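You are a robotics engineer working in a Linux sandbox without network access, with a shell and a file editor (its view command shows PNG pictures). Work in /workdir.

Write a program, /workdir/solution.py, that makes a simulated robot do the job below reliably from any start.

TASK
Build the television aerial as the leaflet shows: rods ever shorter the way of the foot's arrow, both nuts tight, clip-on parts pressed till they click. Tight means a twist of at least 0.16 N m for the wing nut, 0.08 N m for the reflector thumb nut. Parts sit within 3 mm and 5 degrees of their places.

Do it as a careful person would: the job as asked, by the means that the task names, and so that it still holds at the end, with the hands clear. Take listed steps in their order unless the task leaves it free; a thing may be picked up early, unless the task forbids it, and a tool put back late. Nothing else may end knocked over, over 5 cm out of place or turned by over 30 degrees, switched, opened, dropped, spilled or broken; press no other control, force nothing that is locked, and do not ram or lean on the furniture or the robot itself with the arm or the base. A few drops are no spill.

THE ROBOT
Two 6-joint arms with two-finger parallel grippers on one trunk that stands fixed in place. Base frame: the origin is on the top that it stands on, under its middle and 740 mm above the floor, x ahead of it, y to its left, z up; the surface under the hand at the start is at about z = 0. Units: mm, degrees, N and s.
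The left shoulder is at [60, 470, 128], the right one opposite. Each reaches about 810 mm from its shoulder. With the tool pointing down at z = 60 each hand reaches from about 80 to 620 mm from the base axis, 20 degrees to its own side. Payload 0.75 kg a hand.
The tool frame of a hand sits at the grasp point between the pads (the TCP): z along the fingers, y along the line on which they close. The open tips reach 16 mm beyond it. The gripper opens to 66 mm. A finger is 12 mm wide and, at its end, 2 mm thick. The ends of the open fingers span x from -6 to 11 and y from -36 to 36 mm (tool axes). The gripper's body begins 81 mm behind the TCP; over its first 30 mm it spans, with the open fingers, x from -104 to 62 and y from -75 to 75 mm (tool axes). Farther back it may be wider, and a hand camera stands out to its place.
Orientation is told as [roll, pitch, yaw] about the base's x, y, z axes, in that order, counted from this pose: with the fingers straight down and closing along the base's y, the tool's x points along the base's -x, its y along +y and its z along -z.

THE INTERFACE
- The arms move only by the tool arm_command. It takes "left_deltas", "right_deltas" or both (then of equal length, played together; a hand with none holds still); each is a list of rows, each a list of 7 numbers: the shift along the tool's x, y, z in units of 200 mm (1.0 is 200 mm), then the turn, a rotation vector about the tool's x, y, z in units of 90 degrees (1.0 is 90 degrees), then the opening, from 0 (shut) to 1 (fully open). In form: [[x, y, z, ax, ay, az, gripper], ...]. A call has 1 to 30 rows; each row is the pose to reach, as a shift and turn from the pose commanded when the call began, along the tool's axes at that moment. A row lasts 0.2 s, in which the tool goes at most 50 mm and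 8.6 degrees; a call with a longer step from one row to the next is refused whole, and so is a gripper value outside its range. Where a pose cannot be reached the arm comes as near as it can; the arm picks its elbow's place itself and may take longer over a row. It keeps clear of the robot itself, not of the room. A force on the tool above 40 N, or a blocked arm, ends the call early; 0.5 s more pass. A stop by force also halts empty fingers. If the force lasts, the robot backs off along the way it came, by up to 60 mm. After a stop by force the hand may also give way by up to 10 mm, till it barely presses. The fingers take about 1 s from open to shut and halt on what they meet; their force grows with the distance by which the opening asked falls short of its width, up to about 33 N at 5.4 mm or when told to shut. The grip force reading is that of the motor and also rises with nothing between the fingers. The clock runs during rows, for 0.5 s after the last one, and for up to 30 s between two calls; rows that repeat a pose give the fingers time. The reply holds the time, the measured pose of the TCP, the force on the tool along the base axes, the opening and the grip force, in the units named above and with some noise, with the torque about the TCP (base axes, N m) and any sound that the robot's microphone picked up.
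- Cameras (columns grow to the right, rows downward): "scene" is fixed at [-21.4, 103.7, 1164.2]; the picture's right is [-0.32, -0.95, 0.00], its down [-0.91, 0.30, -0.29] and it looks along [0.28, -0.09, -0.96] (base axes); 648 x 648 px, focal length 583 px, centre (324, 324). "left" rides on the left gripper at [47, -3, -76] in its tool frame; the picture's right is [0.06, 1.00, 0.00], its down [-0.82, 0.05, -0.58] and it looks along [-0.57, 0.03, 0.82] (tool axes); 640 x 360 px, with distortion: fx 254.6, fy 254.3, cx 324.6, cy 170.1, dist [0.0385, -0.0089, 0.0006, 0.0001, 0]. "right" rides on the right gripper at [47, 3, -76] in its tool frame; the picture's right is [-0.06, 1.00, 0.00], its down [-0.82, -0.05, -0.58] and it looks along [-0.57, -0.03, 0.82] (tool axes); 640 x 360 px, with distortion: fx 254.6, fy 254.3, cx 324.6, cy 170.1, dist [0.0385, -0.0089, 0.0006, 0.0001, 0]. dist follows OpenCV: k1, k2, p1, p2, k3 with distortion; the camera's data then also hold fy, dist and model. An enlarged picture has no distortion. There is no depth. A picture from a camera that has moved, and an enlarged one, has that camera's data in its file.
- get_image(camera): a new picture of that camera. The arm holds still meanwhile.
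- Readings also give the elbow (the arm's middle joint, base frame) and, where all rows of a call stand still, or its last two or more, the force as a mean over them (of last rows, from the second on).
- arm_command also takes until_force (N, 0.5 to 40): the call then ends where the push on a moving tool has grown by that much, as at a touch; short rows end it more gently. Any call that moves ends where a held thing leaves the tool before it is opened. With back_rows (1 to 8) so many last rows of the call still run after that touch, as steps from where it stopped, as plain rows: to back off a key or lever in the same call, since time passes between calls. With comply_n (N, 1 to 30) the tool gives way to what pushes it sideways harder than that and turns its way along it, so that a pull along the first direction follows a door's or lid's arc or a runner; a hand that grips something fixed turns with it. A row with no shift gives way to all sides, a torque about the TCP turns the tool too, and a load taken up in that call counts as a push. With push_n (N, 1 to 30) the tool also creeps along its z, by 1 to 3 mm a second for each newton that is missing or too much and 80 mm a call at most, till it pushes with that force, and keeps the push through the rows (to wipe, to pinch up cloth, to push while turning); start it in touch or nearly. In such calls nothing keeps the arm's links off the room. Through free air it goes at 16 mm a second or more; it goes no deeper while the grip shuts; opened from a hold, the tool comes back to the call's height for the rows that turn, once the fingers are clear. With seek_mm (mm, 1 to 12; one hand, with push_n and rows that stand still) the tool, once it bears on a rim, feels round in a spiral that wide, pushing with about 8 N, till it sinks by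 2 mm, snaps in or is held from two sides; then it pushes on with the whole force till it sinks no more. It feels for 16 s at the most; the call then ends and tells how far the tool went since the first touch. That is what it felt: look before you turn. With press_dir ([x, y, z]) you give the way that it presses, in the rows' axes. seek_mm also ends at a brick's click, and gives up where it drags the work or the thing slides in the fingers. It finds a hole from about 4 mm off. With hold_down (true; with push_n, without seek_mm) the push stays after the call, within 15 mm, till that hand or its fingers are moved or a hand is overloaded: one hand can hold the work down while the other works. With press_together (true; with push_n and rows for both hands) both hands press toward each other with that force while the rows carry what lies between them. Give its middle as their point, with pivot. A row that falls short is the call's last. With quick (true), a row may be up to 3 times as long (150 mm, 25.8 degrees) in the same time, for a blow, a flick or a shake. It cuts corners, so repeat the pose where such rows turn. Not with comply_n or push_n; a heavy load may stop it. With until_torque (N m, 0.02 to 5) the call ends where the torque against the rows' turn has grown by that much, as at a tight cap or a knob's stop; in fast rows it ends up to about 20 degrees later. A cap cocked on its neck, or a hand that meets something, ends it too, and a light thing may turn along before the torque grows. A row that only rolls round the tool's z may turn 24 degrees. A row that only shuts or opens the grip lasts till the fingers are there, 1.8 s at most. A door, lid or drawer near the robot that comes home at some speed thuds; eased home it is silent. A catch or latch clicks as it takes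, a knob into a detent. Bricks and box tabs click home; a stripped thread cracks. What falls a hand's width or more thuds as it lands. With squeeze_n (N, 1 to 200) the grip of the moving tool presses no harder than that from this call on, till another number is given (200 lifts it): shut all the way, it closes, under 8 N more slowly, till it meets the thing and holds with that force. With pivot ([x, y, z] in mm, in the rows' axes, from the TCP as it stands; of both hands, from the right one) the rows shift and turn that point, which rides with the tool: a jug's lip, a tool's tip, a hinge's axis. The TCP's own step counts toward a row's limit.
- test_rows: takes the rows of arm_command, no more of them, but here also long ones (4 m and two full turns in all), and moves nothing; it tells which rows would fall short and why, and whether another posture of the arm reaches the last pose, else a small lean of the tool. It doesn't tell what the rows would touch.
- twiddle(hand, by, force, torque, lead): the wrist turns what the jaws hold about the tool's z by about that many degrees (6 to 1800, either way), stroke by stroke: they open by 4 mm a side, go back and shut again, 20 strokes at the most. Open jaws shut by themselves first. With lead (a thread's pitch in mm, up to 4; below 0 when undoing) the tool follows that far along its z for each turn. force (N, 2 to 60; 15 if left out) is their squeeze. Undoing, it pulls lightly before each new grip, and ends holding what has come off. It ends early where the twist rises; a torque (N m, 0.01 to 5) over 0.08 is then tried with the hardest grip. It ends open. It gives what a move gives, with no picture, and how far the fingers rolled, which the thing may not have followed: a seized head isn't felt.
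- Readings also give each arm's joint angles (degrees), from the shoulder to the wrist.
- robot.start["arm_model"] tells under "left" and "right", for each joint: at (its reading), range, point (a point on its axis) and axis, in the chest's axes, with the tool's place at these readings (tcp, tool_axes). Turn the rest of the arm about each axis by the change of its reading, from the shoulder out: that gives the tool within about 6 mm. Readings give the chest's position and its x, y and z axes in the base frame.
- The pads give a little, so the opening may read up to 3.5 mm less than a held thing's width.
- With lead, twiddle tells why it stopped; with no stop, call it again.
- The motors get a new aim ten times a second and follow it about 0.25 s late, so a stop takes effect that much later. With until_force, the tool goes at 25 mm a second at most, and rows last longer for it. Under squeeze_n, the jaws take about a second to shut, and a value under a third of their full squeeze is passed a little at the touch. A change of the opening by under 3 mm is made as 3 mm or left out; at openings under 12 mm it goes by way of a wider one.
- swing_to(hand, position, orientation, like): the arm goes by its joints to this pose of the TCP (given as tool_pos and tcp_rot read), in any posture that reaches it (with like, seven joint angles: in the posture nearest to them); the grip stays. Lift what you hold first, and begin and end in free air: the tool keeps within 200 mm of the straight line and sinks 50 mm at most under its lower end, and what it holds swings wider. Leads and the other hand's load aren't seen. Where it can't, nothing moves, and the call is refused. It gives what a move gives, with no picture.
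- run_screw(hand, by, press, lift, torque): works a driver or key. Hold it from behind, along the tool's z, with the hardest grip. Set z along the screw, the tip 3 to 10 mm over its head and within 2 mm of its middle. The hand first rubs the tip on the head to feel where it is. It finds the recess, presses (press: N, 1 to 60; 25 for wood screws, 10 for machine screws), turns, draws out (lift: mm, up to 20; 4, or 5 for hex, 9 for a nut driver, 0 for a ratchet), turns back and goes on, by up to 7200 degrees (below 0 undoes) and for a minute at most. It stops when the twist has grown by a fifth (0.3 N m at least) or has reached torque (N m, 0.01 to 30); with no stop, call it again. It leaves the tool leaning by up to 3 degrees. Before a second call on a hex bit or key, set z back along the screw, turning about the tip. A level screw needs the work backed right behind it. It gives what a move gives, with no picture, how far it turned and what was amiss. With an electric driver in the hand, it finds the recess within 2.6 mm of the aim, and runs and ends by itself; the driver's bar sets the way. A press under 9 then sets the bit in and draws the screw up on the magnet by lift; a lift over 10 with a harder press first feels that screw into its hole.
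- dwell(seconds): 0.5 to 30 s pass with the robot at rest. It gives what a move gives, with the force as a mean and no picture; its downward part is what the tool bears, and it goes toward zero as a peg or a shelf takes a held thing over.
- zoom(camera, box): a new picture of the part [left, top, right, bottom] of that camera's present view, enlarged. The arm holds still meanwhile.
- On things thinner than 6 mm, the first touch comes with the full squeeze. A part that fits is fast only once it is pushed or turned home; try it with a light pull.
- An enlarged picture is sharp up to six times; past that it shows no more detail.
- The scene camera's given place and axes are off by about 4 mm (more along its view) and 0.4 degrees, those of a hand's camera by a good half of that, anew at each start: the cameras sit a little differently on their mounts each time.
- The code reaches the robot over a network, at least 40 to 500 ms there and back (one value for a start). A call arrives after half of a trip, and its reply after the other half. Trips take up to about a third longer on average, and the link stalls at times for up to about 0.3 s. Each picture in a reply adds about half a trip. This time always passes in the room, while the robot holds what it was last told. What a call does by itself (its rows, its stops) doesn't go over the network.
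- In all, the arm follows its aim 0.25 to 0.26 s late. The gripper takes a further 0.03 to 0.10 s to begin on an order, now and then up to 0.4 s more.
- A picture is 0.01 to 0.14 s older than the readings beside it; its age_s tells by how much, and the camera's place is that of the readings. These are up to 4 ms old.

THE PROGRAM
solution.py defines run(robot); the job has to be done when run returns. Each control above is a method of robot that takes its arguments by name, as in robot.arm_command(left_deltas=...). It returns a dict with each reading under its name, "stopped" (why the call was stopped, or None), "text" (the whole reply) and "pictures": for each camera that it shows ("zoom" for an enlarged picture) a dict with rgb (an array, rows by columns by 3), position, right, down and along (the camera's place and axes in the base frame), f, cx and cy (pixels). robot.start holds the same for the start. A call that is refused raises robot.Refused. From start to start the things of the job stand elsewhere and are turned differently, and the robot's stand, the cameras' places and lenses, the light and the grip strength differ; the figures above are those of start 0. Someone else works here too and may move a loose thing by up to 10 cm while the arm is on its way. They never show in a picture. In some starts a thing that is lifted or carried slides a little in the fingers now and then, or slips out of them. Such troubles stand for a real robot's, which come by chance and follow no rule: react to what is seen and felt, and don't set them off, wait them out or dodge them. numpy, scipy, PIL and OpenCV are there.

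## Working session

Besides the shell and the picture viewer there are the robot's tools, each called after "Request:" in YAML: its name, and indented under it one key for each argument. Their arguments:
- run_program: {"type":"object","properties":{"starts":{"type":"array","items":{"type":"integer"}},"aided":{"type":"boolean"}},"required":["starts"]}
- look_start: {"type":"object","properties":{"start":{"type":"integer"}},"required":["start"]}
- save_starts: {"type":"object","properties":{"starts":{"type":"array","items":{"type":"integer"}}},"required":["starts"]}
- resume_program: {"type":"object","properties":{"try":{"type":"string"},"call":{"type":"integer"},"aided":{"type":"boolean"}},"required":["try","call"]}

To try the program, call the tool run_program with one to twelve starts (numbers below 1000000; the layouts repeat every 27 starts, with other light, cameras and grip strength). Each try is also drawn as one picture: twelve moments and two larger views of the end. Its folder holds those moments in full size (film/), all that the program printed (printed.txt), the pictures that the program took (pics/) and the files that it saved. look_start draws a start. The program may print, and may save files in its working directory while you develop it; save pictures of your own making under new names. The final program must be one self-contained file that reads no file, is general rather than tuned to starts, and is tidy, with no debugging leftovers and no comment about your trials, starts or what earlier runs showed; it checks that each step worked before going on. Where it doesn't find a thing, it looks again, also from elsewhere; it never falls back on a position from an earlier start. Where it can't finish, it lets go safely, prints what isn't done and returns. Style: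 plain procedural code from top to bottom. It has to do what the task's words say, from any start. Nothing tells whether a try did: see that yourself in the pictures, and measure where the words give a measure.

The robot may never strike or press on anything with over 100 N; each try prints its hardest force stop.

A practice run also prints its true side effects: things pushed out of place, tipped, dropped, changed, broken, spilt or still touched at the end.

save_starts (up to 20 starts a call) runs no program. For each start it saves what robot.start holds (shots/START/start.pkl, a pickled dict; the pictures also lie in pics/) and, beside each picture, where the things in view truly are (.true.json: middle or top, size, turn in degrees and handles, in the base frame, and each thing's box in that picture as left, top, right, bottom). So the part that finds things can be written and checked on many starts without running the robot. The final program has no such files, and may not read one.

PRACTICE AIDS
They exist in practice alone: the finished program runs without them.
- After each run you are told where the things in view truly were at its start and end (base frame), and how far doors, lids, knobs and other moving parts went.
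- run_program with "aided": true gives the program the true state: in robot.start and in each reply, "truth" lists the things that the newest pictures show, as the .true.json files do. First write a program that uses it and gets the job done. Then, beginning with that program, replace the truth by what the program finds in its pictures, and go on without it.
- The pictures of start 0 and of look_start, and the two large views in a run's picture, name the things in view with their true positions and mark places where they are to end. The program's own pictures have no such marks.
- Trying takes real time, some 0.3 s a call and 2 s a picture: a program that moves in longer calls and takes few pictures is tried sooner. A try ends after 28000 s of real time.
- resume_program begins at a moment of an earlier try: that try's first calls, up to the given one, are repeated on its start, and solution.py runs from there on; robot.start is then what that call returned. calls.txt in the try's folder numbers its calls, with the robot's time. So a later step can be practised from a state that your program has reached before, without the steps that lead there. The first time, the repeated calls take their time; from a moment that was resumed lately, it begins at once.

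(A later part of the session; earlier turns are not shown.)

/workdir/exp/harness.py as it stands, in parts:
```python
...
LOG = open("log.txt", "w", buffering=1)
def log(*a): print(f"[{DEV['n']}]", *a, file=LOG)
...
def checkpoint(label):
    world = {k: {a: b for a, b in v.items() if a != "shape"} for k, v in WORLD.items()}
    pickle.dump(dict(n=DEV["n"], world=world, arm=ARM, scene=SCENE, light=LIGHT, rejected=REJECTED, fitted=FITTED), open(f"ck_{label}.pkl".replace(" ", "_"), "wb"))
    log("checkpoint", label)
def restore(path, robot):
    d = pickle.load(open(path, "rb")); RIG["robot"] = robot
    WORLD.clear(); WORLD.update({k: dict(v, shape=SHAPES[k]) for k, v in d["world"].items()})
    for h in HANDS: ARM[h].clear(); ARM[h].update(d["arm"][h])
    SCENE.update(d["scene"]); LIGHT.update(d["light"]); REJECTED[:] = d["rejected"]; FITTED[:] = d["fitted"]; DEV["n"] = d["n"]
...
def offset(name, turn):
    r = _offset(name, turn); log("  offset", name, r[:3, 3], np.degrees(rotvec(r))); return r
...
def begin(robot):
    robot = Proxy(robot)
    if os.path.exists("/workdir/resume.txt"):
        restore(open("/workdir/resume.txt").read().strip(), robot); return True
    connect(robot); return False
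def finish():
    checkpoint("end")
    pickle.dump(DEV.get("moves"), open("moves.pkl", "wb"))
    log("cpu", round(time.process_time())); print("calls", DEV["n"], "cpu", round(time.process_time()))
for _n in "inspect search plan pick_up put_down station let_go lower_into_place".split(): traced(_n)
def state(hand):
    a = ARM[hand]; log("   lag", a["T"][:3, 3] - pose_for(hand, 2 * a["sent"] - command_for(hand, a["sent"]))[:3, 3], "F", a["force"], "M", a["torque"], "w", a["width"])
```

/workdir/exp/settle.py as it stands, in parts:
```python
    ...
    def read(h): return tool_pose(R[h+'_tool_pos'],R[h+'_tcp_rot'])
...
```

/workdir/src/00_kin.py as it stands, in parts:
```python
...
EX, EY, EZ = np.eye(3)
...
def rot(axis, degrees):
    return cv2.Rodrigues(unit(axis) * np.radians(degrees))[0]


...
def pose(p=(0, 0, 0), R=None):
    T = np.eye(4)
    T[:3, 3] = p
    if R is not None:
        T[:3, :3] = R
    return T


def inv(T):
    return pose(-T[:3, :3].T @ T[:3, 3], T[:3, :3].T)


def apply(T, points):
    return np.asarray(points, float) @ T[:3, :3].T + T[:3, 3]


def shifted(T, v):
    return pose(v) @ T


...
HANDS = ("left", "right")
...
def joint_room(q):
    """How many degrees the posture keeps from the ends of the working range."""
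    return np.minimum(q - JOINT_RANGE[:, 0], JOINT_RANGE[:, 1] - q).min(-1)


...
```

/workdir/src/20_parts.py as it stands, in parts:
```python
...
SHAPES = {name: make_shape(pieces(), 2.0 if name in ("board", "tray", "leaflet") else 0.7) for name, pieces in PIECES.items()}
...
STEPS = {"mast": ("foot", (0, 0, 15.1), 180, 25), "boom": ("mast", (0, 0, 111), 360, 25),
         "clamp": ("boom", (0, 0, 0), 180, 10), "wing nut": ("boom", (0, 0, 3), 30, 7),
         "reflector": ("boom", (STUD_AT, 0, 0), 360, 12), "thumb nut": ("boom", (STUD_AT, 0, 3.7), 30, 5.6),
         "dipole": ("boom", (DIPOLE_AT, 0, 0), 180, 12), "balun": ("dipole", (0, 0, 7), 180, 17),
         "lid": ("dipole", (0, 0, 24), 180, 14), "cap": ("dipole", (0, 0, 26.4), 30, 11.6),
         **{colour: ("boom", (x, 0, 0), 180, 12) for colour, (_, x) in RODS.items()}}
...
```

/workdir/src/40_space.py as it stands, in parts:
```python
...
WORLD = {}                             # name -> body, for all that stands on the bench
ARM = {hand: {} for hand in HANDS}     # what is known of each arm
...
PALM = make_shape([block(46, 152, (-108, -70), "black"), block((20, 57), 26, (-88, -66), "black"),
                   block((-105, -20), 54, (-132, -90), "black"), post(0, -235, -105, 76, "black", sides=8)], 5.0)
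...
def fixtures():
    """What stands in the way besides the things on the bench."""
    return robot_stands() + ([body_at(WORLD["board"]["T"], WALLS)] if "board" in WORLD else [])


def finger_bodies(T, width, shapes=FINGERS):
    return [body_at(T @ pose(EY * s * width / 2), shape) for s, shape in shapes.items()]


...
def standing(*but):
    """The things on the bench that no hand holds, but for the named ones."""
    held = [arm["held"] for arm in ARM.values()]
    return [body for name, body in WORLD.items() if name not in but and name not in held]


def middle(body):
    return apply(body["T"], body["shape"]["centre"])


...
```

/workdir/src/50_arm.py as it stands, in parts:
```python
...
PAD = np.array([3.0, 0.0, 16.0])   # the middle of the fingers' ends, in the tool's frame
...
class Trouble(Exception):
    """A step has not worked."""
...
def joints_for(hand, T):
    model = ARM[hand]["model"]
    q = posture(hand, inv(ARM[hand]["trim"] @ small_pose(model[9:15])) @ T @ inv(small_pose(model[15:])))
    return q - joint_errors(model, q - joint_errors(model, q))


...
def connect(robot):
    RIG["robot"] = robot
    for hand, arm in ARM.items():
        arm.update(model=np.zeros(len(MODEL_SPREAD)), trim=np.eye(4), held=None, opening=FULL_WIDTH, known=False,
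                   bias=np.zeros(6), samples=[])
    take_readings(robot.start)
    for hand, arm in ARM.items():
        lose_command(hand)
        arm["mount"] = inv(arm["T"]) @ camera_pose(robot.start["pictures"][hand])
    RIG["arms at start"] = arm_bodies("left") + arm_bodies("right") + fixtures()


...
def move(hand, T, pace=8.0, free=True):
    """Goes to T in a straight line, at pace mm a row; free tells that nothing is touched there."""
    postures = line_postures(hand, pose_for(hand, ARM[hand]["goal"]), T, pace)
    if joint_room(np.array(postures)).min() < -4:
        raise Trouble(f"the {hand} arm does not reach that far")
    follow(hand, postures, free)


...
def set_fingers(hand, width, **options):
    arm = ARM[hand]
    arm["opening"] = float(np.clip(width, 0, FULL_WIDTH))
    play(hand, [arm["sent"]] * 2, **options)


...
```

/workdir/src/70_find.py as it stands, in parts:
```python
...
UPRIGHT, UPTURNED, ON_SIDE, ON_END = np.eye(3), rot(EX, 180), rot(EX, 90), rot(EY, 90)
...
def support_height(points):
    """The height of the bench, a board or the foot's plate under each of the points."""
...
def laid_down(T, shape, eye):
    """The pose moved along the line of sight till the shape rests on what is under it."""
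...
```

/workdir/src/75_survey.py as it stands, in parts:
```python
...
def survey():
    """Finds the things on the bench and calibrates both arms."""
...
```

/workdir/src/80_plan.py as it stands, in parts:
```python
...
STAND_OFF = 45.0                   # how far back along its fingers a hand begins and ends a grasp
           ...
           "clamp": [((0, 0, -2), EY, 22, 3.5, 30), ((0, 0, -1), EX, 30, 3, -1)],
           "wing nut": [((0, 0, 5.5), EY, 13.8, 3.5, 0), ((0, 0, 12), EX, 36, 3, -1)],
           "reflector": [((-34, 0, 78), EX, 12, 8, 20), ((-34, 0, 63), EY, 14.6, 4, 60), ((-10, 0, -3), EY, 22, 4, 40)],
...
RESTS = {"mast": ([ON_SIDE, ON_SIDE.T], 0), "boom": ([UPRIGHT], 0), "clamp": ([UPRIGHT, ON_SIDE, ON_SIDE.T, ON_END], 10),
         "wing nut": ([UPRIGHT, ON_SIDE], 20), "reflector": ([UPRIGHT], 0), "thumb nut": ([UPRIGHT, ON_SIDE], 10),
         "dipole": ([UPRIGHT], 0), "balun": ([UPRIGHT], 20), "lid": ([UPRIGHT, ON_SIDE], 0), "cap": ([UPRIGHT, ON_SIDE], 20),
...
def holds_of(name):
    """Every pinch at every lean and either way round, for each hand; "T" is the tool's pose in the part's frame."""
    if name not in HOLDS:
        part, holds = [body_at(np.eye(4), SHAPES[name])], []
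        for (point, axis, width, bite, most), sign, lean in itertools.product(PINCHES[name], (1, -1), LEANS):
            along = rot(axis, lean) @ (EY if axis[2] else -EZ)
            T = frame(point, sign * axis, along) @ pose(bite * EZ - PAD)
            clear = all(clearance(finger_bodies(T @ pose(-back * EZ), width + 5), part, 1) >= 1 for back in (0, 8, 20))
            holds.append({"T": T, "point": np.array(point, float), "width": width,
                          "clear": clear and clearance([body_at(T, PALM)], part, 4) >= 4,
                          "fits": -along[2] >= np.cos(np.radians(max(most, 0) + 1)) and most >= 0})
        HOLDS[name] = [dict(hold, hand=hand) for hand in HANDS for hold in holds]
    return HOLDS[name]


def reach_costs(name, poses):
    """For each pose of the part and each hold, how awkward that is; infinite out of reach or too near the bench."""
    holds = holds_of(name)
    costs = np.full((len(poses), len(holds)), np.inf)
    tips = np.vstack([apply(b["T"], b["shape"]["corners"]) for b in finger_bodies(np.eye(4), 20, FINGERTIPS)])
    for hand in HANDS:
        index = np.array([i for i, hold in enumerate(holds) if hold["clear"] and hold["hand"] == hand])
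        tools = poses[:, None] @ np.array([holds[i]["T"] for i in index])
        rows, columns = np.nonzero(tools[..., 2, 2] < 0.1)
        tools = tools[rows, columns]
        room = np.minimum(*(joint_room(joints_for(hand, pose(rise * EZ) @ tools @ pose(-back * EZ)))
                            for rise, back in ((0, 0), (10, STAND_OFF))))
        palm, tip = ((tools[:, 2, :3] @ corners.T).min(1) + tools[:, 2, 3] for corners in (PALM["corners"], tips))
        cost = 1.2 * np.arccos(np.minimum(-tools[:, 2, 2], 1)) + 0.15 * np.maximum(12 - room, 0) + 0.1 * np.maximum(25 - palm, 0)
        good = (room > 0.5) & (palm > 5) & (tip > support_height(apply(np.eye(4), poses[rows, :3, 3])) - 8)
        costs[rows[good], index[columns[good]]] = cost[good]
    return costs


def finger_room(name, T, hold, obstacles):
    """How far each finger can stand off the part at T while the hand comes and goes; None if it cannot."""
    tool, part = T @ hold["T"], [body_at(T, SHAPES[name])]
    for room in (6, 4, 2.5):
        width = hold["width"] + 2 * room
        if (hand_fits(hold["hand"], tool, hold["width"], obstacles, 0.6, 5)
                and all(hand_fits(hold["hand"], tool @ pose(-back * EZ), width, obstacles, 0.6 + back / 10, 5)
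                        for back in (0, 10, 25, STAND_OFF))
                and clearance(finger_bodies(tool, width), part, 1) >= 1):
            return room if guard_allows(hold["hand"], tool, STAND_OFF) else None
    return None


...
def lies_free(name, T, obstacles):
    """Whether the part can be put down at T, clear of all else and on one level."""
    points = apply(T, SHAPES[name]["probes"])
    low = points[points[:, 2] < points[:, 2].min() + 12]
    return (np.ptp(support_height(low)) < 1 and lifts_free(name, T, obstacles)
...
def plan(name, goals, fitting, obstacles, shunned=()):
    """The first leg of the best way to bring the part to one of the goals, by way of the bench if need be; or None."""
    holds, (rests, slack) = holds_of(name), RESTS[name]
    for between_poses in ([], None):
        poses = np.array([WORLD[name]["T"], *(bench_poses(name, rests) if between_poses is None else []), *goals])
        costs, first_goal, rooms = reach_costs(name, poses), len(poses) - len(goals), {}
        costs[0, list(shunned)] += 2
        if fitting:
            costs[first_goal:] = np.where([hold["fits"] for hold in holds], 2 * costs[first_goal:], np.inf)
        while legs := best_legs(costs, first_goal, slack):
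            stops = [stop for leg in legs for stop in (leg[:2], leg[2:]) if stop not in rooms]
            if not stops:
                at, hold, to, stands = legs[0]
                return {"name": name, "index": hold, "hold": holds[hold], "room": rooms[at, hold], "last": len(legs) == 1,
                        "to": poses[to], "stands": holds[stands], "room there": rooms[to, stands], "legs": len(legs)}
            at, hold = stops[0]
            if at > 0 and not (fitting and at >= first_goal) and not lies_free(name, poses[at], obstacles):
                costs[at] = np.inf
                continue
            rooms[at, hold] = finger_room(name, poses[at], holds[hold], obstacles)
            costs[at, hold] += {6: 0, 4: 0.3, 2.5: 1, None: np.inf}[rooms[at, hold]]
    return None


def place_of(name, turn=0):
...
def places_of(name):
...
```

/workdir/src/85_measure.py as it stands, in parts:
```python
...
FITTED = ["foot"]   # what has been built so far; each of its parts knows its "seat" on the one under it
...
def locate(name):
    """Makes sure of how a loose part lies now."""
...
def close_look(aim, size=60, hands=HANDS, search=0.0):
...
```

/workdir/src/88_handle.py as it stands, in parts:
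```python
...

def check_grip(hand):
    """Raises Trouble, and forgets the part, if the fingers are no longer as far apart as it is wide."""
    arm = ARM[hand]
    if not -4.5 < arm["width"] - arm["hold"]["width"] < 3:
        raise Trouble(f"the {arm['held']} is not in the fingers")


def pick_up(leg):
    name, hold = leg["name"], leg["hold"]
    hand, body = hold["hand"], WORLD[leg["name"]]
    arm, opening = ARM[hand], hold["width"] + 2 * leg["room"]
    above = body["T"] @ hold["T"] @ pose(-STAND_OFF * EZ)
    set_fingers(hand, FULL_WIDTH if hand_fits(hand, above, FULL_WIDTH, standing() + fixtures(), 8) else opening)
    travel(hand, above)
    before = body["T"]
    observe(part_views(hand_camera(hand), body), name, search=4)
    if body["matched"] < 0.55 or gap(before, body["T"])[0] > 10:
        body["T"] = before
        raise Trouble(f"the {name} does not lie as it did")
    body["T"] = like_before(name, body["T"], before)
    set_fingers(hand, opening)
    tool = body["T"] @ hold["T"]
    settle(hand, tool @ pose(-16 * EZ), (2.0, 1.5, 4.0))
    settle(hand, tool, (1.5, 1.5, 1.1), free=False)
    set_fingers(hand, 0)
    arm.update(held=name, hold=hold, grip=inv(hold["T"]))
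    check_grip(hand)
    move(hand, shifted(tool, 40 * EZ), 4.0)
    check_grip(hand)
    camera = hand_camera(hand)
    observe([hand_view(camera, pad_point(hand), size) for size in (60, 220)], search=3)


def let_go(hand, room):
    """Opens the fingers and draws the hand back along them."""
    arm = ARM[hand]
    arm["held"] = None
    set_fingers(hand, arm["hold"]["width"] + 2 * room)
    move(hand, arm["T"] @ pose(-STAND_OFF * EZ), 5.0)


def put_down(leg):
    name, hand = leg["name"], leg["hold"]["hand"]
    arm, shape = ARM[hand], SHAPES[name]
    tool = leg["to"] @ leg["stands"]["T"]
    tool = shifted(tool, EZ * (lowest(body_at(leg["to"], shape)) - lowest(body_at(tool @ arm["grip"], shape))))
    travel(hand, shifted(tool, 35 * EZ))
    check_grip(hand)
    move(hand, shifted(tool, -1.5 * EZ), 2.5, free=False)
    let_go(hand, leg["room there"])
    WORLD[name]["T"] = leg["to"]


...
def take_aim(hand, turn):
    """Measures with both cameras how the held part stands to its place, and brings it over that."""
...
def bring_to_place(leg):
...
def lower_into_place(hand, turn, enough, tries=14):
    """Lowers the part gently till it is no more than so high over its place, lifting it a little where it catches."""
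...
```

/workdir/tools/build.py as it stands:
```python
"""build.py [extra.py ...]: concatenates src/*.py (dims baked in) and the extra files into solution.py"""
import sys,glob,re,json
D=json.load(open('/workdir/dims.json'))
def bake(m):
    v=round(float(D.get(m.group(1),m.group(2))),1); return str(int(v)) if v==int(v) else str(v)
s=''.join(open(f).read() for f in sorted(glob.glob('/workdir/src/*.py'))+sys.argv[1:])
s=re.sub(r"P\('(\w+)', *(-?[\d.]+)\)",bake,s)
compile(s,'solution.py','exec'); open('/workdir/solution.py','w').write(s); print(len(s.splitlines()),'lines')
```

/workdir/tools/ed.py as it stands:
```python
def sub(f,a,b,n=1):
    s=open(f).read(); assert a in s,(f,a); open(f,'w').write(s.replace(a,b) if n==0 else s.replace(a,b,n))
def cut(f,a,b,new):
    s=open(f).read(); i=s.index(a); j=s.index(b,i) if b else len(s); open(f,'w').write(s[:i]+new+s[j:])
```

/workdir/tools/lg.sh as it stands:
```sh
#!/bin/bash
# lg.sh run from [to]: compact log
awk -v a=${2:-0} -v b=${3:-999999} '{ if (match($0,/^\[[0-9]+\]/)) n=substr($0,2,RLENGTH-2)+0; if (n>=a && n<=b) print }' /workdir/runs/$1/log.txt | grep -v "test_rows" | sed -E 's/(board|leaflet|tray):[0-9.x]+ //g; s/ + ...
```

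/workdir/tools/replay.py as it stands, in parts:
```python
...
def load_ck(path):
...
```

```bash
cd /workdir; cat > /tmp/e.py <<'EOF'
import sys, json; sys.path.insert(0,'tools')
from ed import *
sub('src/80_plan.py','''           "wing nut": [((0, 0, 5.5), EY, 13.8, 3.5, 0), ((0, 0, 12), EX, 36, 3, -1)],''',
'''           "wing nut": [((0, 0, 5.5), EY, 13.8, 3.5, 0)] + [((0, 0, 12.5), rot(EZ, roll) @ EX, 35.5, bite, -1)
                                                            for roll in (-16, -8, 0, 8, 16) for bite in (3.3, 4.4, 5.5)],''')
sub('src/80_plan.py','''            holds.append({"T": T, "point": np.array(point, float), "width": width,''','''            holds.append({"T": T, "point": np.array(point, float), "width": width, "bite": bite,''')
sub('src/80_plan.py','''        cost = 1.2 * np.arccos(np.minimum(-tools[:, 2, 2], 1)) + 0.15 * np.maximum(12 - room, 0) + 0.1 * np.maximum(25 - palm, 0)
''','''        cost = (1.2 * np.arccos(np.minimum(-tools[:, 2, 2], 1)) + 0.15 * np.maximum(12 - room, 0)
                + 0.1 * np.maximum(25 - palm, 0) + 1.5 * np.abs(tools[:, 2, 1]))
''')
sub('src/80_plan.py','''                        "to": poses[to],''','''                        "from": poses[at], "to": poses[to],''')
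s=open('src/88_handle.py').read()
s=s.replace('''def check_grip(hand):
    """Raises Trouble, and forgets the part, if the fingers are no longer as far apart as it is wide."""
    arm = ARM[hand]
    if not -4.5 < arm["width"] - arm["hold"]["width"] < 3:
        raise Trouble(f"the {arm['held']} is not in the fingers")
''','''def grips(hand):
    """Whether the fingers are as far apart as the part is wide."""
    return -4.5 < ARM[hand]["width"] - ARM[hand]["hold"]["width"] < 3


def check_grip(hand):
    if not grips(hand):
        raise Trouble(f"the {ARM[hand]['held']} is not in the fingers")
''')
s=s.replace('''    set_fingers(hand, opening)
    tool = body["T"] @ hold["T"]
''','''    set_fingers(hand, opening)
    arm.update(leg=dict(leg, lay=body["T"]), hold=hold, among=opening)
    tool = body["T"] @ hold["T"]
''').replace('arm.update(held=name, hold=hold, grip=inv(hold["T"]))','arm.update(held=name, grip=inv(hold["T"]))')
s=s.replace('''def let_go(hand, room):
    """Opens the fingers and draws the hand back along them."""
    arm = ARM[hand]
    arm["held"] = None
    set_fingers(hand, arm["hold"]["width"] + 2 * room)
    move(hand, arm["T"] @ pose(-STAND_OFF * EZ), 5.0)
''','''def let_go(hand, opening):
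    """Opens the fingers and draws the hand back along them."""
    arm = ARM[hand]
    arm["held"] = None
    set_fingers(hand, opening)
    arm["among"] = None
    move(hand, arm["T"] @ pose(-STAND_OFF * EZ), 5.0)
''').replace('''    let_go(hand, leg["room there"])
    WORLD[name]["T"] = leg["to"]
''','''    let_go(hand, leg["hold"]["width"] + 2 * leg["room there"])
    WORLD[name]["T"] = leg["to"]


def fetch(name, shunned):
    """Takes the part, by way of the bench if need be, till it is held in a way in which it can be fitted."""
    for _ in range(5):
        locate(name)
        leg = plan(name, places_of(name), True, standing(name) + fixtures(), shunned)
        if leg is None:
            raise Trouble(f"there is no way to take the {name}")
        pick_up(leg)
        if leg["last"]:
            return leg
        put_down(leg)
    raise Trouble(f"the {name} does not come to lie as it should")


def empty_hands():
    """After trouble: puts back what is still held, and takes the fingers out from among things."""
    for hand, arm in ARM.items():
        name = arm["held"]
        if name and grips(hand):
            move(hand, shifted(arm["T"], 35 * EZ), 4.0)
        if name and grips(hand):
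            leg = arm["leg"]
            put_down({**leg, "to": leg["lay"], "stands": leg["hold"], "room there": leg["room"]})
        elif name or arm["among"]:
            let_go(hand, max(arm["among"], arm["width"] + 4))
            if name:
                WORLD[name]["T"] = laid_down(WORLD[name]["T"], SHAPES[name], middle(WORLD[name]) + EZ)
''')
open('src/88_handle.py','w').write(s)
sub('src/80_plan.py','''"from": poses[at], ''','')
sub('src/50_arm.py','held=None, opening','held=None, among=None, opening')
sub('exp/harness.py','''ARM[h].update(d["arm"][h])''','''ARM[h].update({"among": None, **d["arm"][h]})''')
sub('exp/harness.py','let_go lower_into_place"','let_go lower_into_place empty_hands"')
EOF
python /tmp/e.py; cat > exp/t8.py <<'EOF'
def hover(name):
    for i in range(4):
        try:
            leg = fetch(name, [])
            turn = bring_to_place(leg); hand = leg["hold"]["hand"]; ARM[hand]["turn"] = turn
            take_aim(hand, turn); offset(name, turn); checkpoint("over_" + name)
            return hand, turn
        except Trouble as e:
            log("TROUBLE", e)
            if "no way to" in str(e): raise
            empty_hands()
def release(hand, name, turn):
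    let_go(hand, ARM[hand]["hold"]["width"] + 10)
    WORLD[name].update(seat=pose(STEPS[name][1], rot(EZ, turn)), group="aerial"); FITTED.append(name)
    close_look(apply(place_of(name), STEPS[name][3] * EZ)); offset(name, turn)
    WORLD[name]["T"] = WORLD[name]["T"] @ pose(R=rot(EZ, -turn)); WORLD[name]["seat"] = pose(STEPS[name][1])
    checkpoint(name)
def run(robot):
    try:
        if not begin(robot): survey(); checkpoint("survey")
        for name in ("mast", "boom", "clamp"):
            if name in FITTED: continue
            hand, turn = hover(name)
            ok = lower_into_place(hand, turn, 1.2); state(hand)
            if not ok: close_look(apply(place_of(name), STEPS[name][3] * EZ)); offset(name, turn); return finish()
            release(hand, name, turn)
        hover("wing nut")
    except Exception: traceback.print_exc(limit=-2); traceback.print_exc(file=LOG)
    finish()
EOF
python tools/build.py exp/harness.py exp/t8.py; cat > /tmp/r.py <<'EOF'
import sys; sys.path.insert(0,'/workdir/tools')
import dev
from replay import *
dev.guard_allows=lambda *a: True
load_ck(f'/workdir/runs/022_start1/ck_clamp.pkl'); name='wing nut'
for roll in (0,8,15,17,-17):
  for yaw in (169,100,20,-60):
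    T=WORLD[name]['T']=pose((215,-398,14.9),rot(EZ,yaw)@ON_SIDE@rot(EZ,roll))
    goals=places_of(name); holds=holds_of(name); obs=standing(name)+fixtures()
    t=time.time(); l=plan(name,goals,True,obs)
    if l is None: print(roll,yaw,None); continue
    tool=T@l['hold']['T']; t2=l['to']@l['stands']['T']
    print(roll,yaw,l['legs'],l['hold']['hand'],'bite',l['hold']['bite'],'lean %.0f %.0f'%(np.degrees(np.arccos(-tool[2,2])),np.degrees(np.arccos(-t2[2,2]))),'ytilt %.0f'%np.degrees(tool[2,1]),'tip %.1f'%min(map(lowest,finger_bodies(tool,35.5))),l['to'][:3,3].round(0),l['to'][2,2].round(1),'%.1fs'%(time.time()-t))
EOF
OMP_NUM_THREADS=1 python /tmp/r.py
```

```text
2186 lines
0 169 2 right bite 3.3 lean 30 50 ytilt 0 tip 9.3 [215.   0.   8.] 1.0 0.8s
0 100 2 right bite 3.3 lean 30 50 ytilt 0 tip 9.3 [215.   0.   8.] 1.0 0.7s
0 20 2 right bite 3.3 lean 30 50 ytilt 0 tip 9.3 [215.   0.   8.] 1.0 0.7s
0 -60 3 right bite 3.3 lean 0 0 ytilt 0 tip 11.3 [215.   8.  15.] 0.0 0.7s
8 169 2 right bite 3.3 lean 30 50 ytilt -0 tip 9.3 [215.   0.   8.] 1.0 0.6s
8 100 2 right bite 3.3 lean 30 50 ytilt -0 tip 9.3 [215.   0.   8.] 1.0 0.6s
8 20 2 right bite 3.3 lean 30 50 ytilt -0 tip 9.3 [215.   0.   8.] 1.0 0.7s
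8 -60 None
15 169 2 right bite 3.3 lean 30 50 ytilt -1 tip 9.0 [215.   0.   8.] 1.0 0.7s
15 100 2 right bite 3.3 lean 30 50 ytilt -1 tip 9.0 [215.   0.   8.] 1.0 0.6s
15 20 2 right bite 3.3 lean 30 50 ytilt -1 tip 9.0 [215.   0.   8.] 1.0 0.7s
15 -60 None
17 169 2 right bite 3.3 lean 30 50 ytilt 1 tip 9.0 [215.   0.   8.] 1.0 0.7s
17 100 2 right bite 3.3 lean 30 50 ytilt 1 tip 9.0 [215.   0.   8.] 1.0 0.7s
17 20 2 right bite 3.3 lean 30 50 ytilt 1 tip 9.0 [215.   0.   8.] 1.0 0.7s
17 -60 None
-17 169 2 right bite 3.3 lean 30 50 ytilt -1 tip 9.0 [215.   0.   8.] 1.0 0.8s
-17 100 2 right bite 3.3 lean 30 50 ytilt -1 tip 9.0 [215.   0.   8.] 1.0 0.7s
-17 20 2 right bite 3.3 lean 30 50 ytilt -1 tip 9.0 [215.   0.   8.] 1.0 0.8s
-17 -60 None
```

```bash
cd /workdir; cat > /tmp/e.py <<'EOF'
import sys, json; sys.path.insert(0,'tools')
from ed import *
sub('src/80_plan.py','''         "wing nut": ([UPRIGHT, ON_SIDE], 20), "reflector": ([UPRIGHT], 0), "thumb nut": ([UPRIGHT, ON_SIDE], 10),''',
'''         "wing nut": ([UPRIGHT] + [ON_SIDE @ rot(EZ, roll) for roll in (-12, 12)], 20),
         "reflector": ([UPRIGHT], 0), "thumb nut": ([UPRIGHT, ON_SIDE], 10),''')
EOF
python /tmp/e.py; OMP_NUM_THREADS=1 python /tmp/r.py | grep -e "-60"; python tools/build.py exp/harness.py exp/t8.py
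```

```text
0 -60 3 right bite 3.3 lean 8 4 ytilt 8 tip 8.7 [215.   8.  15.] 0.0 100.3s
8 -60 3 right bite 3.3 lean 0 4 ytilt 0 tip 11.3 [215.   8.  15.] 0.0 98.1s
15 -60 3 right bite 3.3 lean 1 4 ytilt 1 tip 11.0 [215.   8.  15.] 0.0 88.3s
17 -60 3 right bite 3.3 lean 10 11 ytilt -1 tip 10.2 [215.   8.  15.] 0.0 76.8s
-17 -60 3 right bite 3.3 lean 1 4 ytilt 1 tip 11.0 [215.   8.  15.] 0.0 89.0s
2187 lines
```

```bash
cd /workdir; cat > /tmp/e.py <<'EOF'
import sys, json; sys.path.insert(0,'tools')
from ed import *
cut('src/80_plan.py','def reach_costs(','def finger_room','''def reach_costs(name, poses):
    """For each pose of the part and each hold, how awkward that is; infinite out of reach or too near the bench."""
    holds = holds_of(name)
    costs = np.full((len(poses), len(holds)), np.inf)
    for hand in HANDS:
        index = np.array([i for i, hold in enumerate(holds) if hold["clear"] and hold["hand"] == hand])
        tools = poses[:, None] @ np.array([holds[i]["T"] for i in index])
        rows, columns = np.nonzero(tools[..., 2, 2] < 0.1)
        tools = tools[rows, columns]
        room = np.minimum(*(joint_room(joints_for(hand, pose(rise * EZ) @ tools @ pose(-back * EZ)))
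                            for rise, back in ((0, 0), (10, STAND_OFF))))
        palm = (tools[:, 2, :3] @ PALM["corners"].T).min(1) + tools[:, 2, 3]
        tips = (np.array([holds[i]["tips"] for i in index])[columns] @ poses[rows, :3].transpose(0, 2, 1)).reshape(-1, 3)
        tip = (tips[:, 2] - support_height(tips)).reshape(len(rows), -1).min(1) if len(rows) else 0
        cost = (1.2 * np.arccos(np.minimum(-tools[:, 2, 2], 1)) + 0.15 * np.maximum(12 - room, 0)
                + 0.1 * np.maximum(25 - palm, 0) + 1.5 * np.abs(tools[:, 2, 1]))
        good = (room > 0.5) & (palm > 9) & (tip > 0.6)
        costs[rows[good], index[columns[good]]] = cost[good]
    return costs


''')
sub('src/80_plan.py','''            holds.append({"T": T, "point": np.array(point, float), "width": width, "bite": bite,''',
'''            tips = np.array([T @ (x, s * (width / 2 + 3), PAD[2] + 0.3, 1) for x in (-2, 9.3) for s in (1, -1)])
            holds.append({"T": T, "tips": tips, "width": width, "bite": bite,''')
sub('src/80_plan.py','''            at, hold = stops[0]
            if at > 0 and not (fitting and at >= first_goal) and not lies_free(name, poses[at], obstacles):
                costs[at] = np.inf
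                continue
            rooms[at, hold] = finger_room(name, poses[at], holds[hold], obstacles)
            costs[at, hold] += {6: 0, 4: 0.3, 2.5: 1, None: np.inf}[rooms[at, hold]]
''','''            for at, hold in dict.fromkeys(stops):
                if at > 0 and not (fitting and at >= first_goal) and not lies_free(name, poses[at], obstacles):
                    costs[at] = np.inf
                    break
                rooms[at, hold] = finger_room(name, poses[at], holds[hold], obstacles)
                costs[at, hold] += {6: 0, 4: 0.3, 2.5: 1, None: np.inf}[rooms[at, hold]]
''')
EOF
python /tmp/e.py; grep -n '"point"' src/*.py; cat > /tmp/r.py <<'EOF'
import sys; sys.path.insert(0,'/workdir/tools')
import dev
from replay import *
dev.guard_allows=lambda *a: True
load_ck(f'/workdir/runs/022_start1/ck_clamp.pkl'); name='wing nut'
_fr=dev.finger_room; cnt=[]
def fr(name,T,hold,obs):
    r=_fr(name,T,hold,obs); cnt.append((r,T[:3,3].round(0),T[2,2].round(1),hold['hand'],(T@hold['T'])[2,:3].round(2))); return r
dev.finger_room=fr
T=WORLD[name]['T']=pose((215,-398,14.9),rot(EZ,-60)@ON_SIDE@rot(EZ,15))
goals=places_of(name); obs=standing(name)+fixtures()
import cProfile,pstats
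cProfile.run('l=plan(name,goals,True,obs)','/tmp/prof'); pstats.Stats('/tmp/prof').sort_stats('cumtime').print_stats(7)
print(len(cnt)); [print(c) for c in cnt[:12]]
EOF
OMP_NUM_THREADS=1 python /tmp/r.py | cut -c1-150
```

```text
Mon Dec 28 03:29:57 2026    /tmp/prof

         967829 function calls in 2.194 seconds

   Ordered by: cumulative time
   List reduced from 154 to 7 due to restriction <7>

   ncalls  tottime  percall  cumtime  percall filename:lineno(function)
        1    0.000    0.000    2.194    2.194 {built-in method builtins.exec}
        1    0.000    0.000    2.194    2.194 <string>:1(<module>)
        1    0.002    0.002    2.194    2.194 /workdir/src/80_plan.py:150(plan)
     5268    0.293    0.000    0.856    0.000 /workdir/src/40_space.py:65(clearance)
        2    0.120    0.060    0.791    0.396 /workdir/src/80_plan.py:48(reach_costs)
     1196    0.001    0.000    0.788    0.001 {built-in method builtins.all}
        3    0.022    0.007    0.765    0.255 /workdir/src/80_plan.py:32(holds_of)


34
(None, array([ 215., -398.,   15.]), np.float64(0.0), 'right', array([ 0.17, -0.02, -0.98]))
(None, array([215.,   0.,   8.]), np.float64(1.0), 'right', array([-0.87,  0.  , -0.5 ]))
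(6, array([215.,   0.,   8.]), np.float64(1.0), 'left', array([ 0.,  0., -1.]))
(6, array([372.,  36., 137.]), np.float64(1.0), 'left', array([ 0.  , -0.01, -1.  ]))
(None, array([ 215., -398.,   15.]), np.float64(0.0), 'right', array([ 0.17, -0.02, -0.98]))
(None, array([215.,   0.,   8.]), np.float64(1.0), 'right', array([-0.87,  0.  , -0.5 ]))
(None, array([ 215., -398.,   15.]), np.float64(0.0), 'right', array([ 0.17, -0.02, -0.98]))
(None, array([215.,   0.,   8.]), np.float64(1.0), 'right', array([-0.87,  0.  , -0.5 ]))
(6, array([ 215., -398.,   15.]), np.float64(0.0), 'right', array([ 0.  ,  0.02, -1.  ]))
(6, array([215.,   8.,  15.]), np.float64(0.0), 'right', array([ 0.  ,  0.07, -1.  ]))
(6, array([215.,   8.,  15.]), np.float64(0.0), 'left', array([ 0.17, -0.07, -0.98]))
(None, array([215.,   0.,   8.]), np.float64(1.0), 'left', array([-0.87,  0.  , -0.5 ]))
```

```bash
cd /workdir; python tools/build.py exp/harness.py exp/t8.py
```

```text
2189 lines
```

Request:
run_program:
  starts: [0,1,5]

```text
start 0: the program ran to its end; ended at 331 s after 249 calls; force stops 0; side effects: none; picture: runs/023_start0/film.png
truly, at the start (base frame, mm): aerial boom middle [103.0, -77.0, 12.0], turned -95.0 degrees; boom clamp middle [158.0, -344.0, 10.0], turned 174.0 degrees; reflector grid middle [411.0, 456.0, 58.0], turned 97.0 degrees; balun board middle [400.0, 285.0, 24.0], turned -90.0 degrees; aerial mast middle [151.0, 312.0, 15.0], turned 7.0 degrees; wing nut middle [229.0, -373.0, 15.0], turned 19.0 degrees; red aerial rod middle [385.0, -330.0, 21.0], turned -90.0 degrees; orange aerial rod middle [385.0, -225.0, 21.0], turned -90.0 degrees; yellow aerial rod middle [385.0, -400.0, 21.0], turned -90.0 degrees; green aerial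 rod middle [385.0, -295.0, 21.0], turned -90.0 degrees; blue aerial rod middle [385.0, -365.0, 21.0], turned -90.0 degrees; white aerial rod middle [385.0, -260.0, 21.0], turned -90.0 degrees; reflector thumb nut middle [177.0, -306.0, 15.0], turned -132.0 degrees; dipole loop middle [360.0, 350.0, 26.0], turned -90.0 degrees; grey dipole lid middle [298.0, 257.0, 13.0], turned -127.0 degrees; red dust cap middle [469.0, 307.0, 17.0], turned 77.0 degrees
truly, at the end (base frame, mm): aerial boom middle [101.0, -70.0, 12.0], turned -95.0 degrees; boom clamp middle [158.0, -344.0, 10.0], turned 174.0 degrees; reflector grid middle [411.0, 456.0, 58.0], turned 97.0 degrees; balun board middle [400.0, 285.0, 24.0], turned -90.0 degrees; aerial mast middle [365.0, 30.0, 84.0], turned 89.0 degrees; wing nut middle [231.0, -372.0, 15.0], turned 19.0 degrees; red aerial rod middle [385.0, -330.0, 21.0], turned -90.0 degrees; orange aerial rod middle [385.0, -225.0, 21.0], turned -90.0 degrees; yellow aerial rod middle [385.0, -400.0, 21.0], turned -90.0 degrees; green aerial rod middle [385.0, -295.0, 21.0], turned -90.0 degrees; blue aerial rod middle [385.0, -365.0, 21.0], turned -90.0 degrees; white aerial rod middle [385.0, -260.0, 21.0], turned -90.0 degrees; reflector thumb nut middle [177.0, -306.0, 15.0], turned -132.0 degrees; dipole loop middle [360.0, 350.0, 26.0], turned -90.0 degrees; grey dipole lid middle [298.0, 257.0, 13.0], turned -127.0 degrees; red dust cap middle [469.0, 307.0, 17.0], turned 77.0 degrees
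Traceback (most recent call last):
  File "solution.py", line 2183, in run
    hand, turn = hover(name)
    ^^^^^^^^^^
TypeError: cannot unpack non-iterable NoneType object
calls 249 cpu 43

start 1: the program ran to its end; ended at 220 s after 106 calls; force stops 0; side effects: aerial mast is still touched; picture: runs/023_start1/film.png
truly, at the start (base frame, mm): aerial boom middle [205.0, 20.0, 20.0], turned -90.0 degrees; boom clamp middle [113.0, -293.0, 6.0], turned -138.0 degrees; reflector grid middle [388.0, 418.0, 58.0], turned -86.0 degrees; balun board middle [400.0, 285.0, 24.0], turned -90.0 degrees; aerial mast middle [168.0, 307.0, 18.0], turned 142.0 degrees; wing nut middle [213.0, -397.0, 15.0], turned 169.0 degrees; red aerial rod middle [385.0, -330.0, 21.0], turned -90.0 degrees; orange aerial rod middle [385.0, -225.0, 21.0], turned -90.0 degrees; yellow aerial rod middle [385.0, -400.0, 21.0], turned -90.0 degrees; green aerial rod middle [385.0, -295.0, 21.0], turned -90.0 degrees; blue aerial rod middle [385.0, -365.0, 21.0], turned -90.0 degrees; white aerial rod middle [385.0, -260.0, 21.0], turned -90.0 degrees; reflector thumb nut middle [273.0, -269.0, 15.0], turned 37.0 degrees; dipole loop middle [360.0, 350.0, 26.0], turned -90.0 degrees; grey dipole lid middle [315.0, 285.0, 13.0], turned -90.0 degrees; aerial foot middle [365.0, 30.0, 28.0], turned -90.0 degrees
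truly, at the end (base frame, mm): aerial boom middle [205.0, 20.0, 20.0], turned -90.0 degrees; boom clamp middle [113.0, -293.0, 6.0], turned -138.0 degrees; reflector grid middle [388.0, 418.0, 58.0], turned -86.0 degrees; balun board middle [400.0, 285.0, 24.0], turned -90.0 degrees; aerial mast middle [363.0, 33.0, 109.0], turned 90.0 degrees; wing nut middle [215.0, -398.0, 15.0], turned 169.0 degrees; red aerial rod middle [385.0, -330.0, 21.0], turned -90.0 degrees; orange aerial rod middle [385.0, -225.0, 21.0], turned -90.0 degrees; yellow aerial rod middle [385.0, -400.0, 21.0], turned -90.0 degrees; green aerial rod middle [385.0, -295.0, 21.0], turned -90.0 degrees; blue aerial rod middle [385.0, -365.0, 21.0], turned -90.0 degrees; white aerial rod middle [385.0, -260.0, 21.0], turned -90.0 degrees; reflector thumb nut middle [273.0, -269.0, 15.0], turned 37.0 degrees; dipole loop middle [360.0, 350.0, 26.0], turned -90.0 degrees; grey dipole lid middle [315.0, 285.0, 13.0], turned -90.0 degrees; red dust cap middle [508.0, 296.0, 17.0], turned -93.0 degrees
calls 106 cpu 23

start 5: the program ran to its end; ended at 388 s after 199 calls; force stops 0; side effects: none; picture: runs/023_start5/film.png
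truly, at the start (base frame, mm): aerial boom middle [205.0, -80.0, 20.0], turned -90.0 degrees; boom clamp middle [81.0, -340.0, 6.0], turned 118.0 degrees; reflector grid middle [360.0, 325.0, 58.0], turned -90.0 degrees; balun board middle [408.0, 170.0, 24.0], turned -133.0 degrees; aerial mast middle [194.0, 261.0, 19.0], turned -31.0 degrees; wing nut middle [237.0, -383.0, 15.0], turned -171.0 degrees; red aerial rod middle [385.0, -430.0, 21.0], turned -90.0 degrees; orange aerial rod middle [424.0, -325.0, 15.0], turned -6.0 degrees; yellow aerial rod middle [491.0, -527.0, 12.0], turned -87.0 degrees; green aerial rod middle [385.0, -395.0, 21.0], turned -90.0 degrees; blue aerial rod middle [385.0, -465.0, 21.0], turned -90.0 degrees; white aerial rod middle [385.0, -360.0, 21.0], turned -90.0 degrees; reflector thumb nut middle [177.0, -370.0, 15.0], turned -180.0 degrees; dipole loop middle [360.0, 250.0, 26.0], turned -90.0 degrees; grey dipole lid middle [315.0, 185.0, 13.0], turned -90.0 degrees; red dust cap middle [486.0, 181.0, 17.0], turned -77.0 degrees
truly, at the end (base frame, mm): aerial boom middle [365.0, -70.0, 132.0], turned -90.0 degrees; boom clamp middle [81.0, -340.0, 6.0], turned 118.0 degrees; reflector grid middle [360.0, 325.0, 58.0], turned -90.0 degrees; balun board middle [408.0, 170.0, 24.0], turned -133.0 degrees; aerial mast middle [365.0, -70.0, 84.0], turned 90.0 degrees; wing nut middle [237.0, -383.0, 15.0], turned -171.0 degrees; red aerial rod middle [385.0, -430.0, 21.0], turned -90.0 degrees; orange aerial rod middle [424.0, -325.0, 15.0], turned -6.0 degrees; yellow aerial rod middle [491.0, -527.0, 12.0], turned -87.0 degrees; green aerial rod middle [385.0, -395.0, 21.0], turned -90.0 degrees; blue aerial rod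 middle [385.0, -465.0, 21.0], turned -90.0 degrees; white aerial rod middle [385.0, -360.0, 21.0], turned -90.0 degrees; reflector thumb nut middle [177.0, -370.0, 15.0], turned -180.0 degrees; dipole loop middle [360.0, 250.0, 26.0], turned -90.0 degrees; grey dipole lid middle [315.0, 185.0, 13.0], turned -90.0 degrees; red dust cap middle [486.0, 181.0, 17.0], turned -77.0 degrees
Traceback (most recent call last):
  File "solution.py", line 2183, in run
    hand, turn = hover(name)
    ^^^^^^^^^^
TypeError: cannot unpack non-iterable NoneType object
calls 199 cpu 39
```

```bash
cd /workdir; W=140 tools/lg.sh 023_start0 88 | grep -v "^ \|Traceback" | head -42; echo ======; W=140 tools/lg.sh 023_start1 74 | grep -v "^ \|Traceback" | head -40;  echo ======; W=140 tools/lg.sh 023_start5 130 | grep -v "^ \|Traceback" | head -40
```

```text
[93] observe right d[-0.16 0.1 0.34]/0.1 boom:0.89x2500 clamp:0.74x35 moved [-2.12 -1.89 -0.11]/3.9
[93] observe right d[-0.13 0.24 0.93]/0.3 boom:0.89x2500 clamp:0.74x35 moved [0.75 0.49 0.39]/0.5
[93] < inspect True
[93] > plan boom [1] True [23] []
[111] < plan leg(boom,right,w15,room 6,legs 2)
[111] > pick_up leg(boom,right,w15,room 6,legs 2)
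[117] observe right d[-0.35 1.73 -0.58]/0.6 lid:0.63x73 boom:0.97x2000 moved [ 1.44 -0.26 0.18]/1.1
[119] settle 1 calls, miss [0.44 1. 0.49] 0.2 bias [ 0.05 0.01 0.02 -0.06 -0.02 -0.03] F [ 1. 0.6 -2.2]
[120] settle 1 calls, miss [-0.7 0.12 -0.41] 0.2 bias [ 0.05 0.01 0.02 -0.06 -0.02 -0.03] F [ 0.5 4.3 -1. ]
[122] ! arm_command {'stopped': 'stopped in row 8 (right hand): the held thing left the tool; the commanded pose is now the measured one', '
[122] < pick_up TROUBLE the right arm was stopped: stopped in row 8 (right hand): the held thing left the tool; the commanded pose is now th
[122] TROUBLE the right arm was stopped: stopped in row 8 (right hand): the held thing left the tool; the commanded pose is now the measured
[122] > empty_hands
[122] > let_go right 27
[124] > inspect boom
[132] observe right d[-0.01 0.34 2.09]/0.2 boom:0.90x2500 moved [-1.5 0.12 -2.77]/0.9
[132] observe right d[-0.02 -0.02 -0.01]/0.0 boom:0.90x2500 moved [-0.03 0.01 0. ]/0.0
[132] < inspect True
[132] > plan boom [1] True [23] []
[150] < plan leg(boom,right,w15,room 6,legs 2)
[150] > pick_up leg(boom,right,w15,room 6,legs 2)
[156] observe right d[-0.29 2.26 -0.51]/0.8 lid:0.95x105 boom:0.96x2000 moved [0.27 0.4 0.32]/1.2
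[158] settle 1 calls, miss [-0.12 0.66 -1.1 ] 0.3 bias [ 0.06 -0. 0.05 -0.06 -0.03 -0.02] F [ 0.2 -2.1 -1.4]
[159] settle 1 calls, miss [ 0.96 0.2 -0.81] 0.1 bias [ 0.06 -0. 0.05 -0.06 -0.03 -0.02] F [-0.3 -2.6 -0.5]
[163] observe right d[ 0.44 -2.12 0.73]/0.7 boom:0.96x690 
[163] grip [-1.47 -0.15 2.41] [-0.33 -0.4 0.03] width 14.6
[163] > put_down leg(boom,right,w15,room 6,legs 2)
[163] < put_down TROUBLE the right arm has no free way
[163] TROUBLE the right arm has no free way
[163] > empty_hands
[164] > put_down leg(boom,right,w15,room 6,legs 2)
[166] > let_go right 27
[168] > inspect boom
[175] observe right d[-0.18 -0.13 1.33]/0.3 boom:0.90x2500 moved [ 0.28 4.04 -0.21]/1.1
[175] observe right d[0.13 0.17 0.71]/0.1 boom:0.90x2500 moved [-0.23 0.67 -0.05]/0.3
[175] < inspect True
[175] > plan boom [1] True [23] []
[192] < plan leg(boom,right,w15,room 6,legs 2)
[192] > pick_up leg(boom,right,w15,room 6,legs 2)
[198] observe right d[ 0.02 1.39 -0.61]/0.6 lid:0.65x75 boom:0.95x2000 moved [ 0.64 -0.55 0.29]/1.2
[200] settle 1 calls, miss [ 1.26 -0.7 -0.81] 0.3 bias [ 0.01 -0.08 0.19 -0.03 -0.08 -0.05] F [ 0. -0.4 -0.5]
[201] settle 1 calls, miss [-0.55 -1.09 -0.98] 0.1 bias [ 0.01 -0.08 0.19 -0.03 -0.08 -0.05] F [ 1.3 -0.3 -1.4]
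======
[74] offset mast [-2.98 -2.96 32.29] [-0.85 0.18 0.04]
[74] checkpoint over_mast
[74] > lower_into_place left 0 1.2
[75] offset mast [-2.34 -0.96 26.03] [ 0.46 1.13 -0.74]
[77] offset mast [-0.25 -1.24 26.09] [ 0.3 0.09 -0.45]
[79] offset mast [-0.57 -0.5 26.11] [ 0.43 -0.25 -0.14]
[81] offset mast [ 0.15 -1.57 25.95] [ 0.51 -0.03 -0.4 ]
[83] offset mast [ 0.18 -0.53 25.8 ] [ 0.41 -0.12 -0.09]
[85] offset mast [ 0.02 0.99 25.52] [ 0.5 0.02 -0.12]
[87] offset mast [-0.73 -0.05 25.57] [ 0.62 -0.11 -0.27]
[89] offset mast [ 1.57 -0.98 25.52] [ 0.41 -0.13 -0.38]
[91] offset mast [-0.26 1.24 25.54] [ 0.52 -0.04 -0.4 ]
[93] offset mast [-0.14 -0.96 25.86] [ 0.61 -0.1 -0.18]
[95] offset mast [ 1.54 1.17 25.37] [ 0.61 -0.03 -0.41]
[97] offset mast [-0.81 -0.54 25.47] [ 0.52 -0.04 -0.59]
[99] offset mast [ 1.54 -0.49 25.41] [ 0.73 -0.24 -0.34]
[101] offset mast [ 1.48 2.03 25.24] [ 0.51 -0.08 -0.3 ]
[102] < lower_into_place False
[102] lag [-0.56 1.3 -2.26] F [-0.4 1. -0.7] M [-0.01 -0.05 -0.06] w 19.0
[106] observe left d[ 0.78 0.78 -0.36]/0.2 right d[-0.71 0.4 0.51]/0.3 foot:0.77x1528 dipole:0.78x797 reflector:0.72x831 lid:0.98x374 boom:0
[106] grip [-0.74 0.22 5.51] [-0.61 -4.18 0.35] width 19.0
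[106] offset mast [-3.24 -6.54 25.6 ] [-4.69 -0.13 -1.22]
[106] checkpoint end
[106] cpu 23
======
[137] < plan leg(boom,left,w15,room 6,legs 2)
[137] > pick_up leg(boom,left,w15,room 6,legs 2)
[144] observe left d[-0.24 0.68 -1.97]/0.3 foot:0.76x479 boom:0.95x1841 mast:0.94x16 red:0.85x1052 yellow:1.00x24 green:0.80x1000 blue:0.82x
[146] settle 1 calls, miss [ 0.88 0.62 -0.69] 0.5 bias [-0.02 -0.07 0.15 0.07 -0.08 0.03] F [-0.5 2.1 -0.5]
[147] settle 1 calls, miss [1.41 0.13 0.06] 0.3 bias [-0.02 -0.07 0.15 0.07 -0.08 0.03] F [ 0.3 -1.6 -0.8]
[151] observe left d[-0.26 0.32 0.2 ]/0.8 foot:0.92x147 boom:0.96x662 wing nut:0.65x255 thumb nut:0.76x164 
[151] grip [-1.61 0.08 0.76] [ 0.05 -0.66 0.04] width 14.8
[151] > put_down leg(boom,left,w15,room 6,legs 2)
[154] > let_go left 27
[156] > inspect boom
[165] observe right d[-0.29 -1.33 -0.13]/0.4 boom:0.96x2426 thumb nut:0.96x112 moved [ 1.35 -2.03 -0.22]/1.5
[165] observe right d[-0.04 -0.2 0.08]/0.0 boom:0.96x2426 thumb nut:0.96x112 moved [ 0.04 -0.68 0.02]/0.4
[165] < inspect True
[165] > plan boom [1] True [23] []
[165] < plan leg(boom,right,w15,room 6,legs 1)
[165] > pick_up leg(boom,right,w15,room 6,legs 1)
[173] observe right d[ 1.23 -0.75 -0.97]/0.4 foot:0.99x426 boom:0.95x2000 red:0.71x17 green:0.99x89 white:0.70x171 clamp:0.84x943 wing nut:0
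[175] settle 1 calls, miss [ 0.17 0.72 -0.57] 0.2 bias [ 0.04 0.01 0.02 -0.02 -0. -0.02] F [ 1.3 2.5 -0.4]
[176] settle 1 calls, miss [ 0.82 0.02 -0.46] 0.3 bias [ 0.04 0.01 0.02 -0.02 -0. -0.02] F [ 0.5 2.1 -0.5]
[180] observe right d[-0.03 -0.32 0.37]/0.3 foot:0.97x320 boom:0.96x647 wing nut:0.65x189 thumb nut:0.85x188 
[180] grip [-1.79 -0.04 1.29] [-0.07 -0.38 0.01] width 14.8
[181] > station left [365.74 -60.37 159.12] [2] [4]
[188] observe left d[0.01 1.54 0.61]/0.3 right d[ 0.97 -0.17 1.1 ]/0.3 foot:0.89x645 boom:0.94x1645 mast:0.79x1329 red:0.92x813 orange:0.97x
[188] grip [-2.36 -0.12 2.15] [ 0.51 -0.69 0.01] width 14.8
[189] offset boom [ 1.22 -0.02 34.65] [-0.19 -0.07 -0.1 ]
[189] checkpoint over_boom
[189] > lower_into_place right 0 1.2
[190] offset boom [ 0.03 0.19 16.88] [-0.09 0.03 0.04]
[191] offset boom [0.24 0.09 9.08] [-0.09 0.03 0.01]
[192] offset boom [-0.27 -0.4 0.9 ] [ 0.01 0.13 -0.02]
[192] < lower_into_place True
[192] lag [-0.4 0.24 -0.3 ] F [ 0.9 1. -0.3] M [0.07 0. 0. ] w 14.8
[192] > let_go right 25
[198] observe left d[-0.1 0.98 -0.02]/0.2 right d[0.45 0.82 0.27]/0.1 foot:0.81x842 boom:0.94x1786 mast:0.83x1243 red:0.94x966 orange:0.94x9
[198] offset boom [-0. -0.35 -0.09] [-0.28 0.26 -0.01]
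[198] checkpoint boom
[198] > inspect clamp
[199] < inspect TROUBLE no camera gets a look at the clamp
[199] TROUBLE no camera gets a look at the clamp
[199] > empty_hands
```

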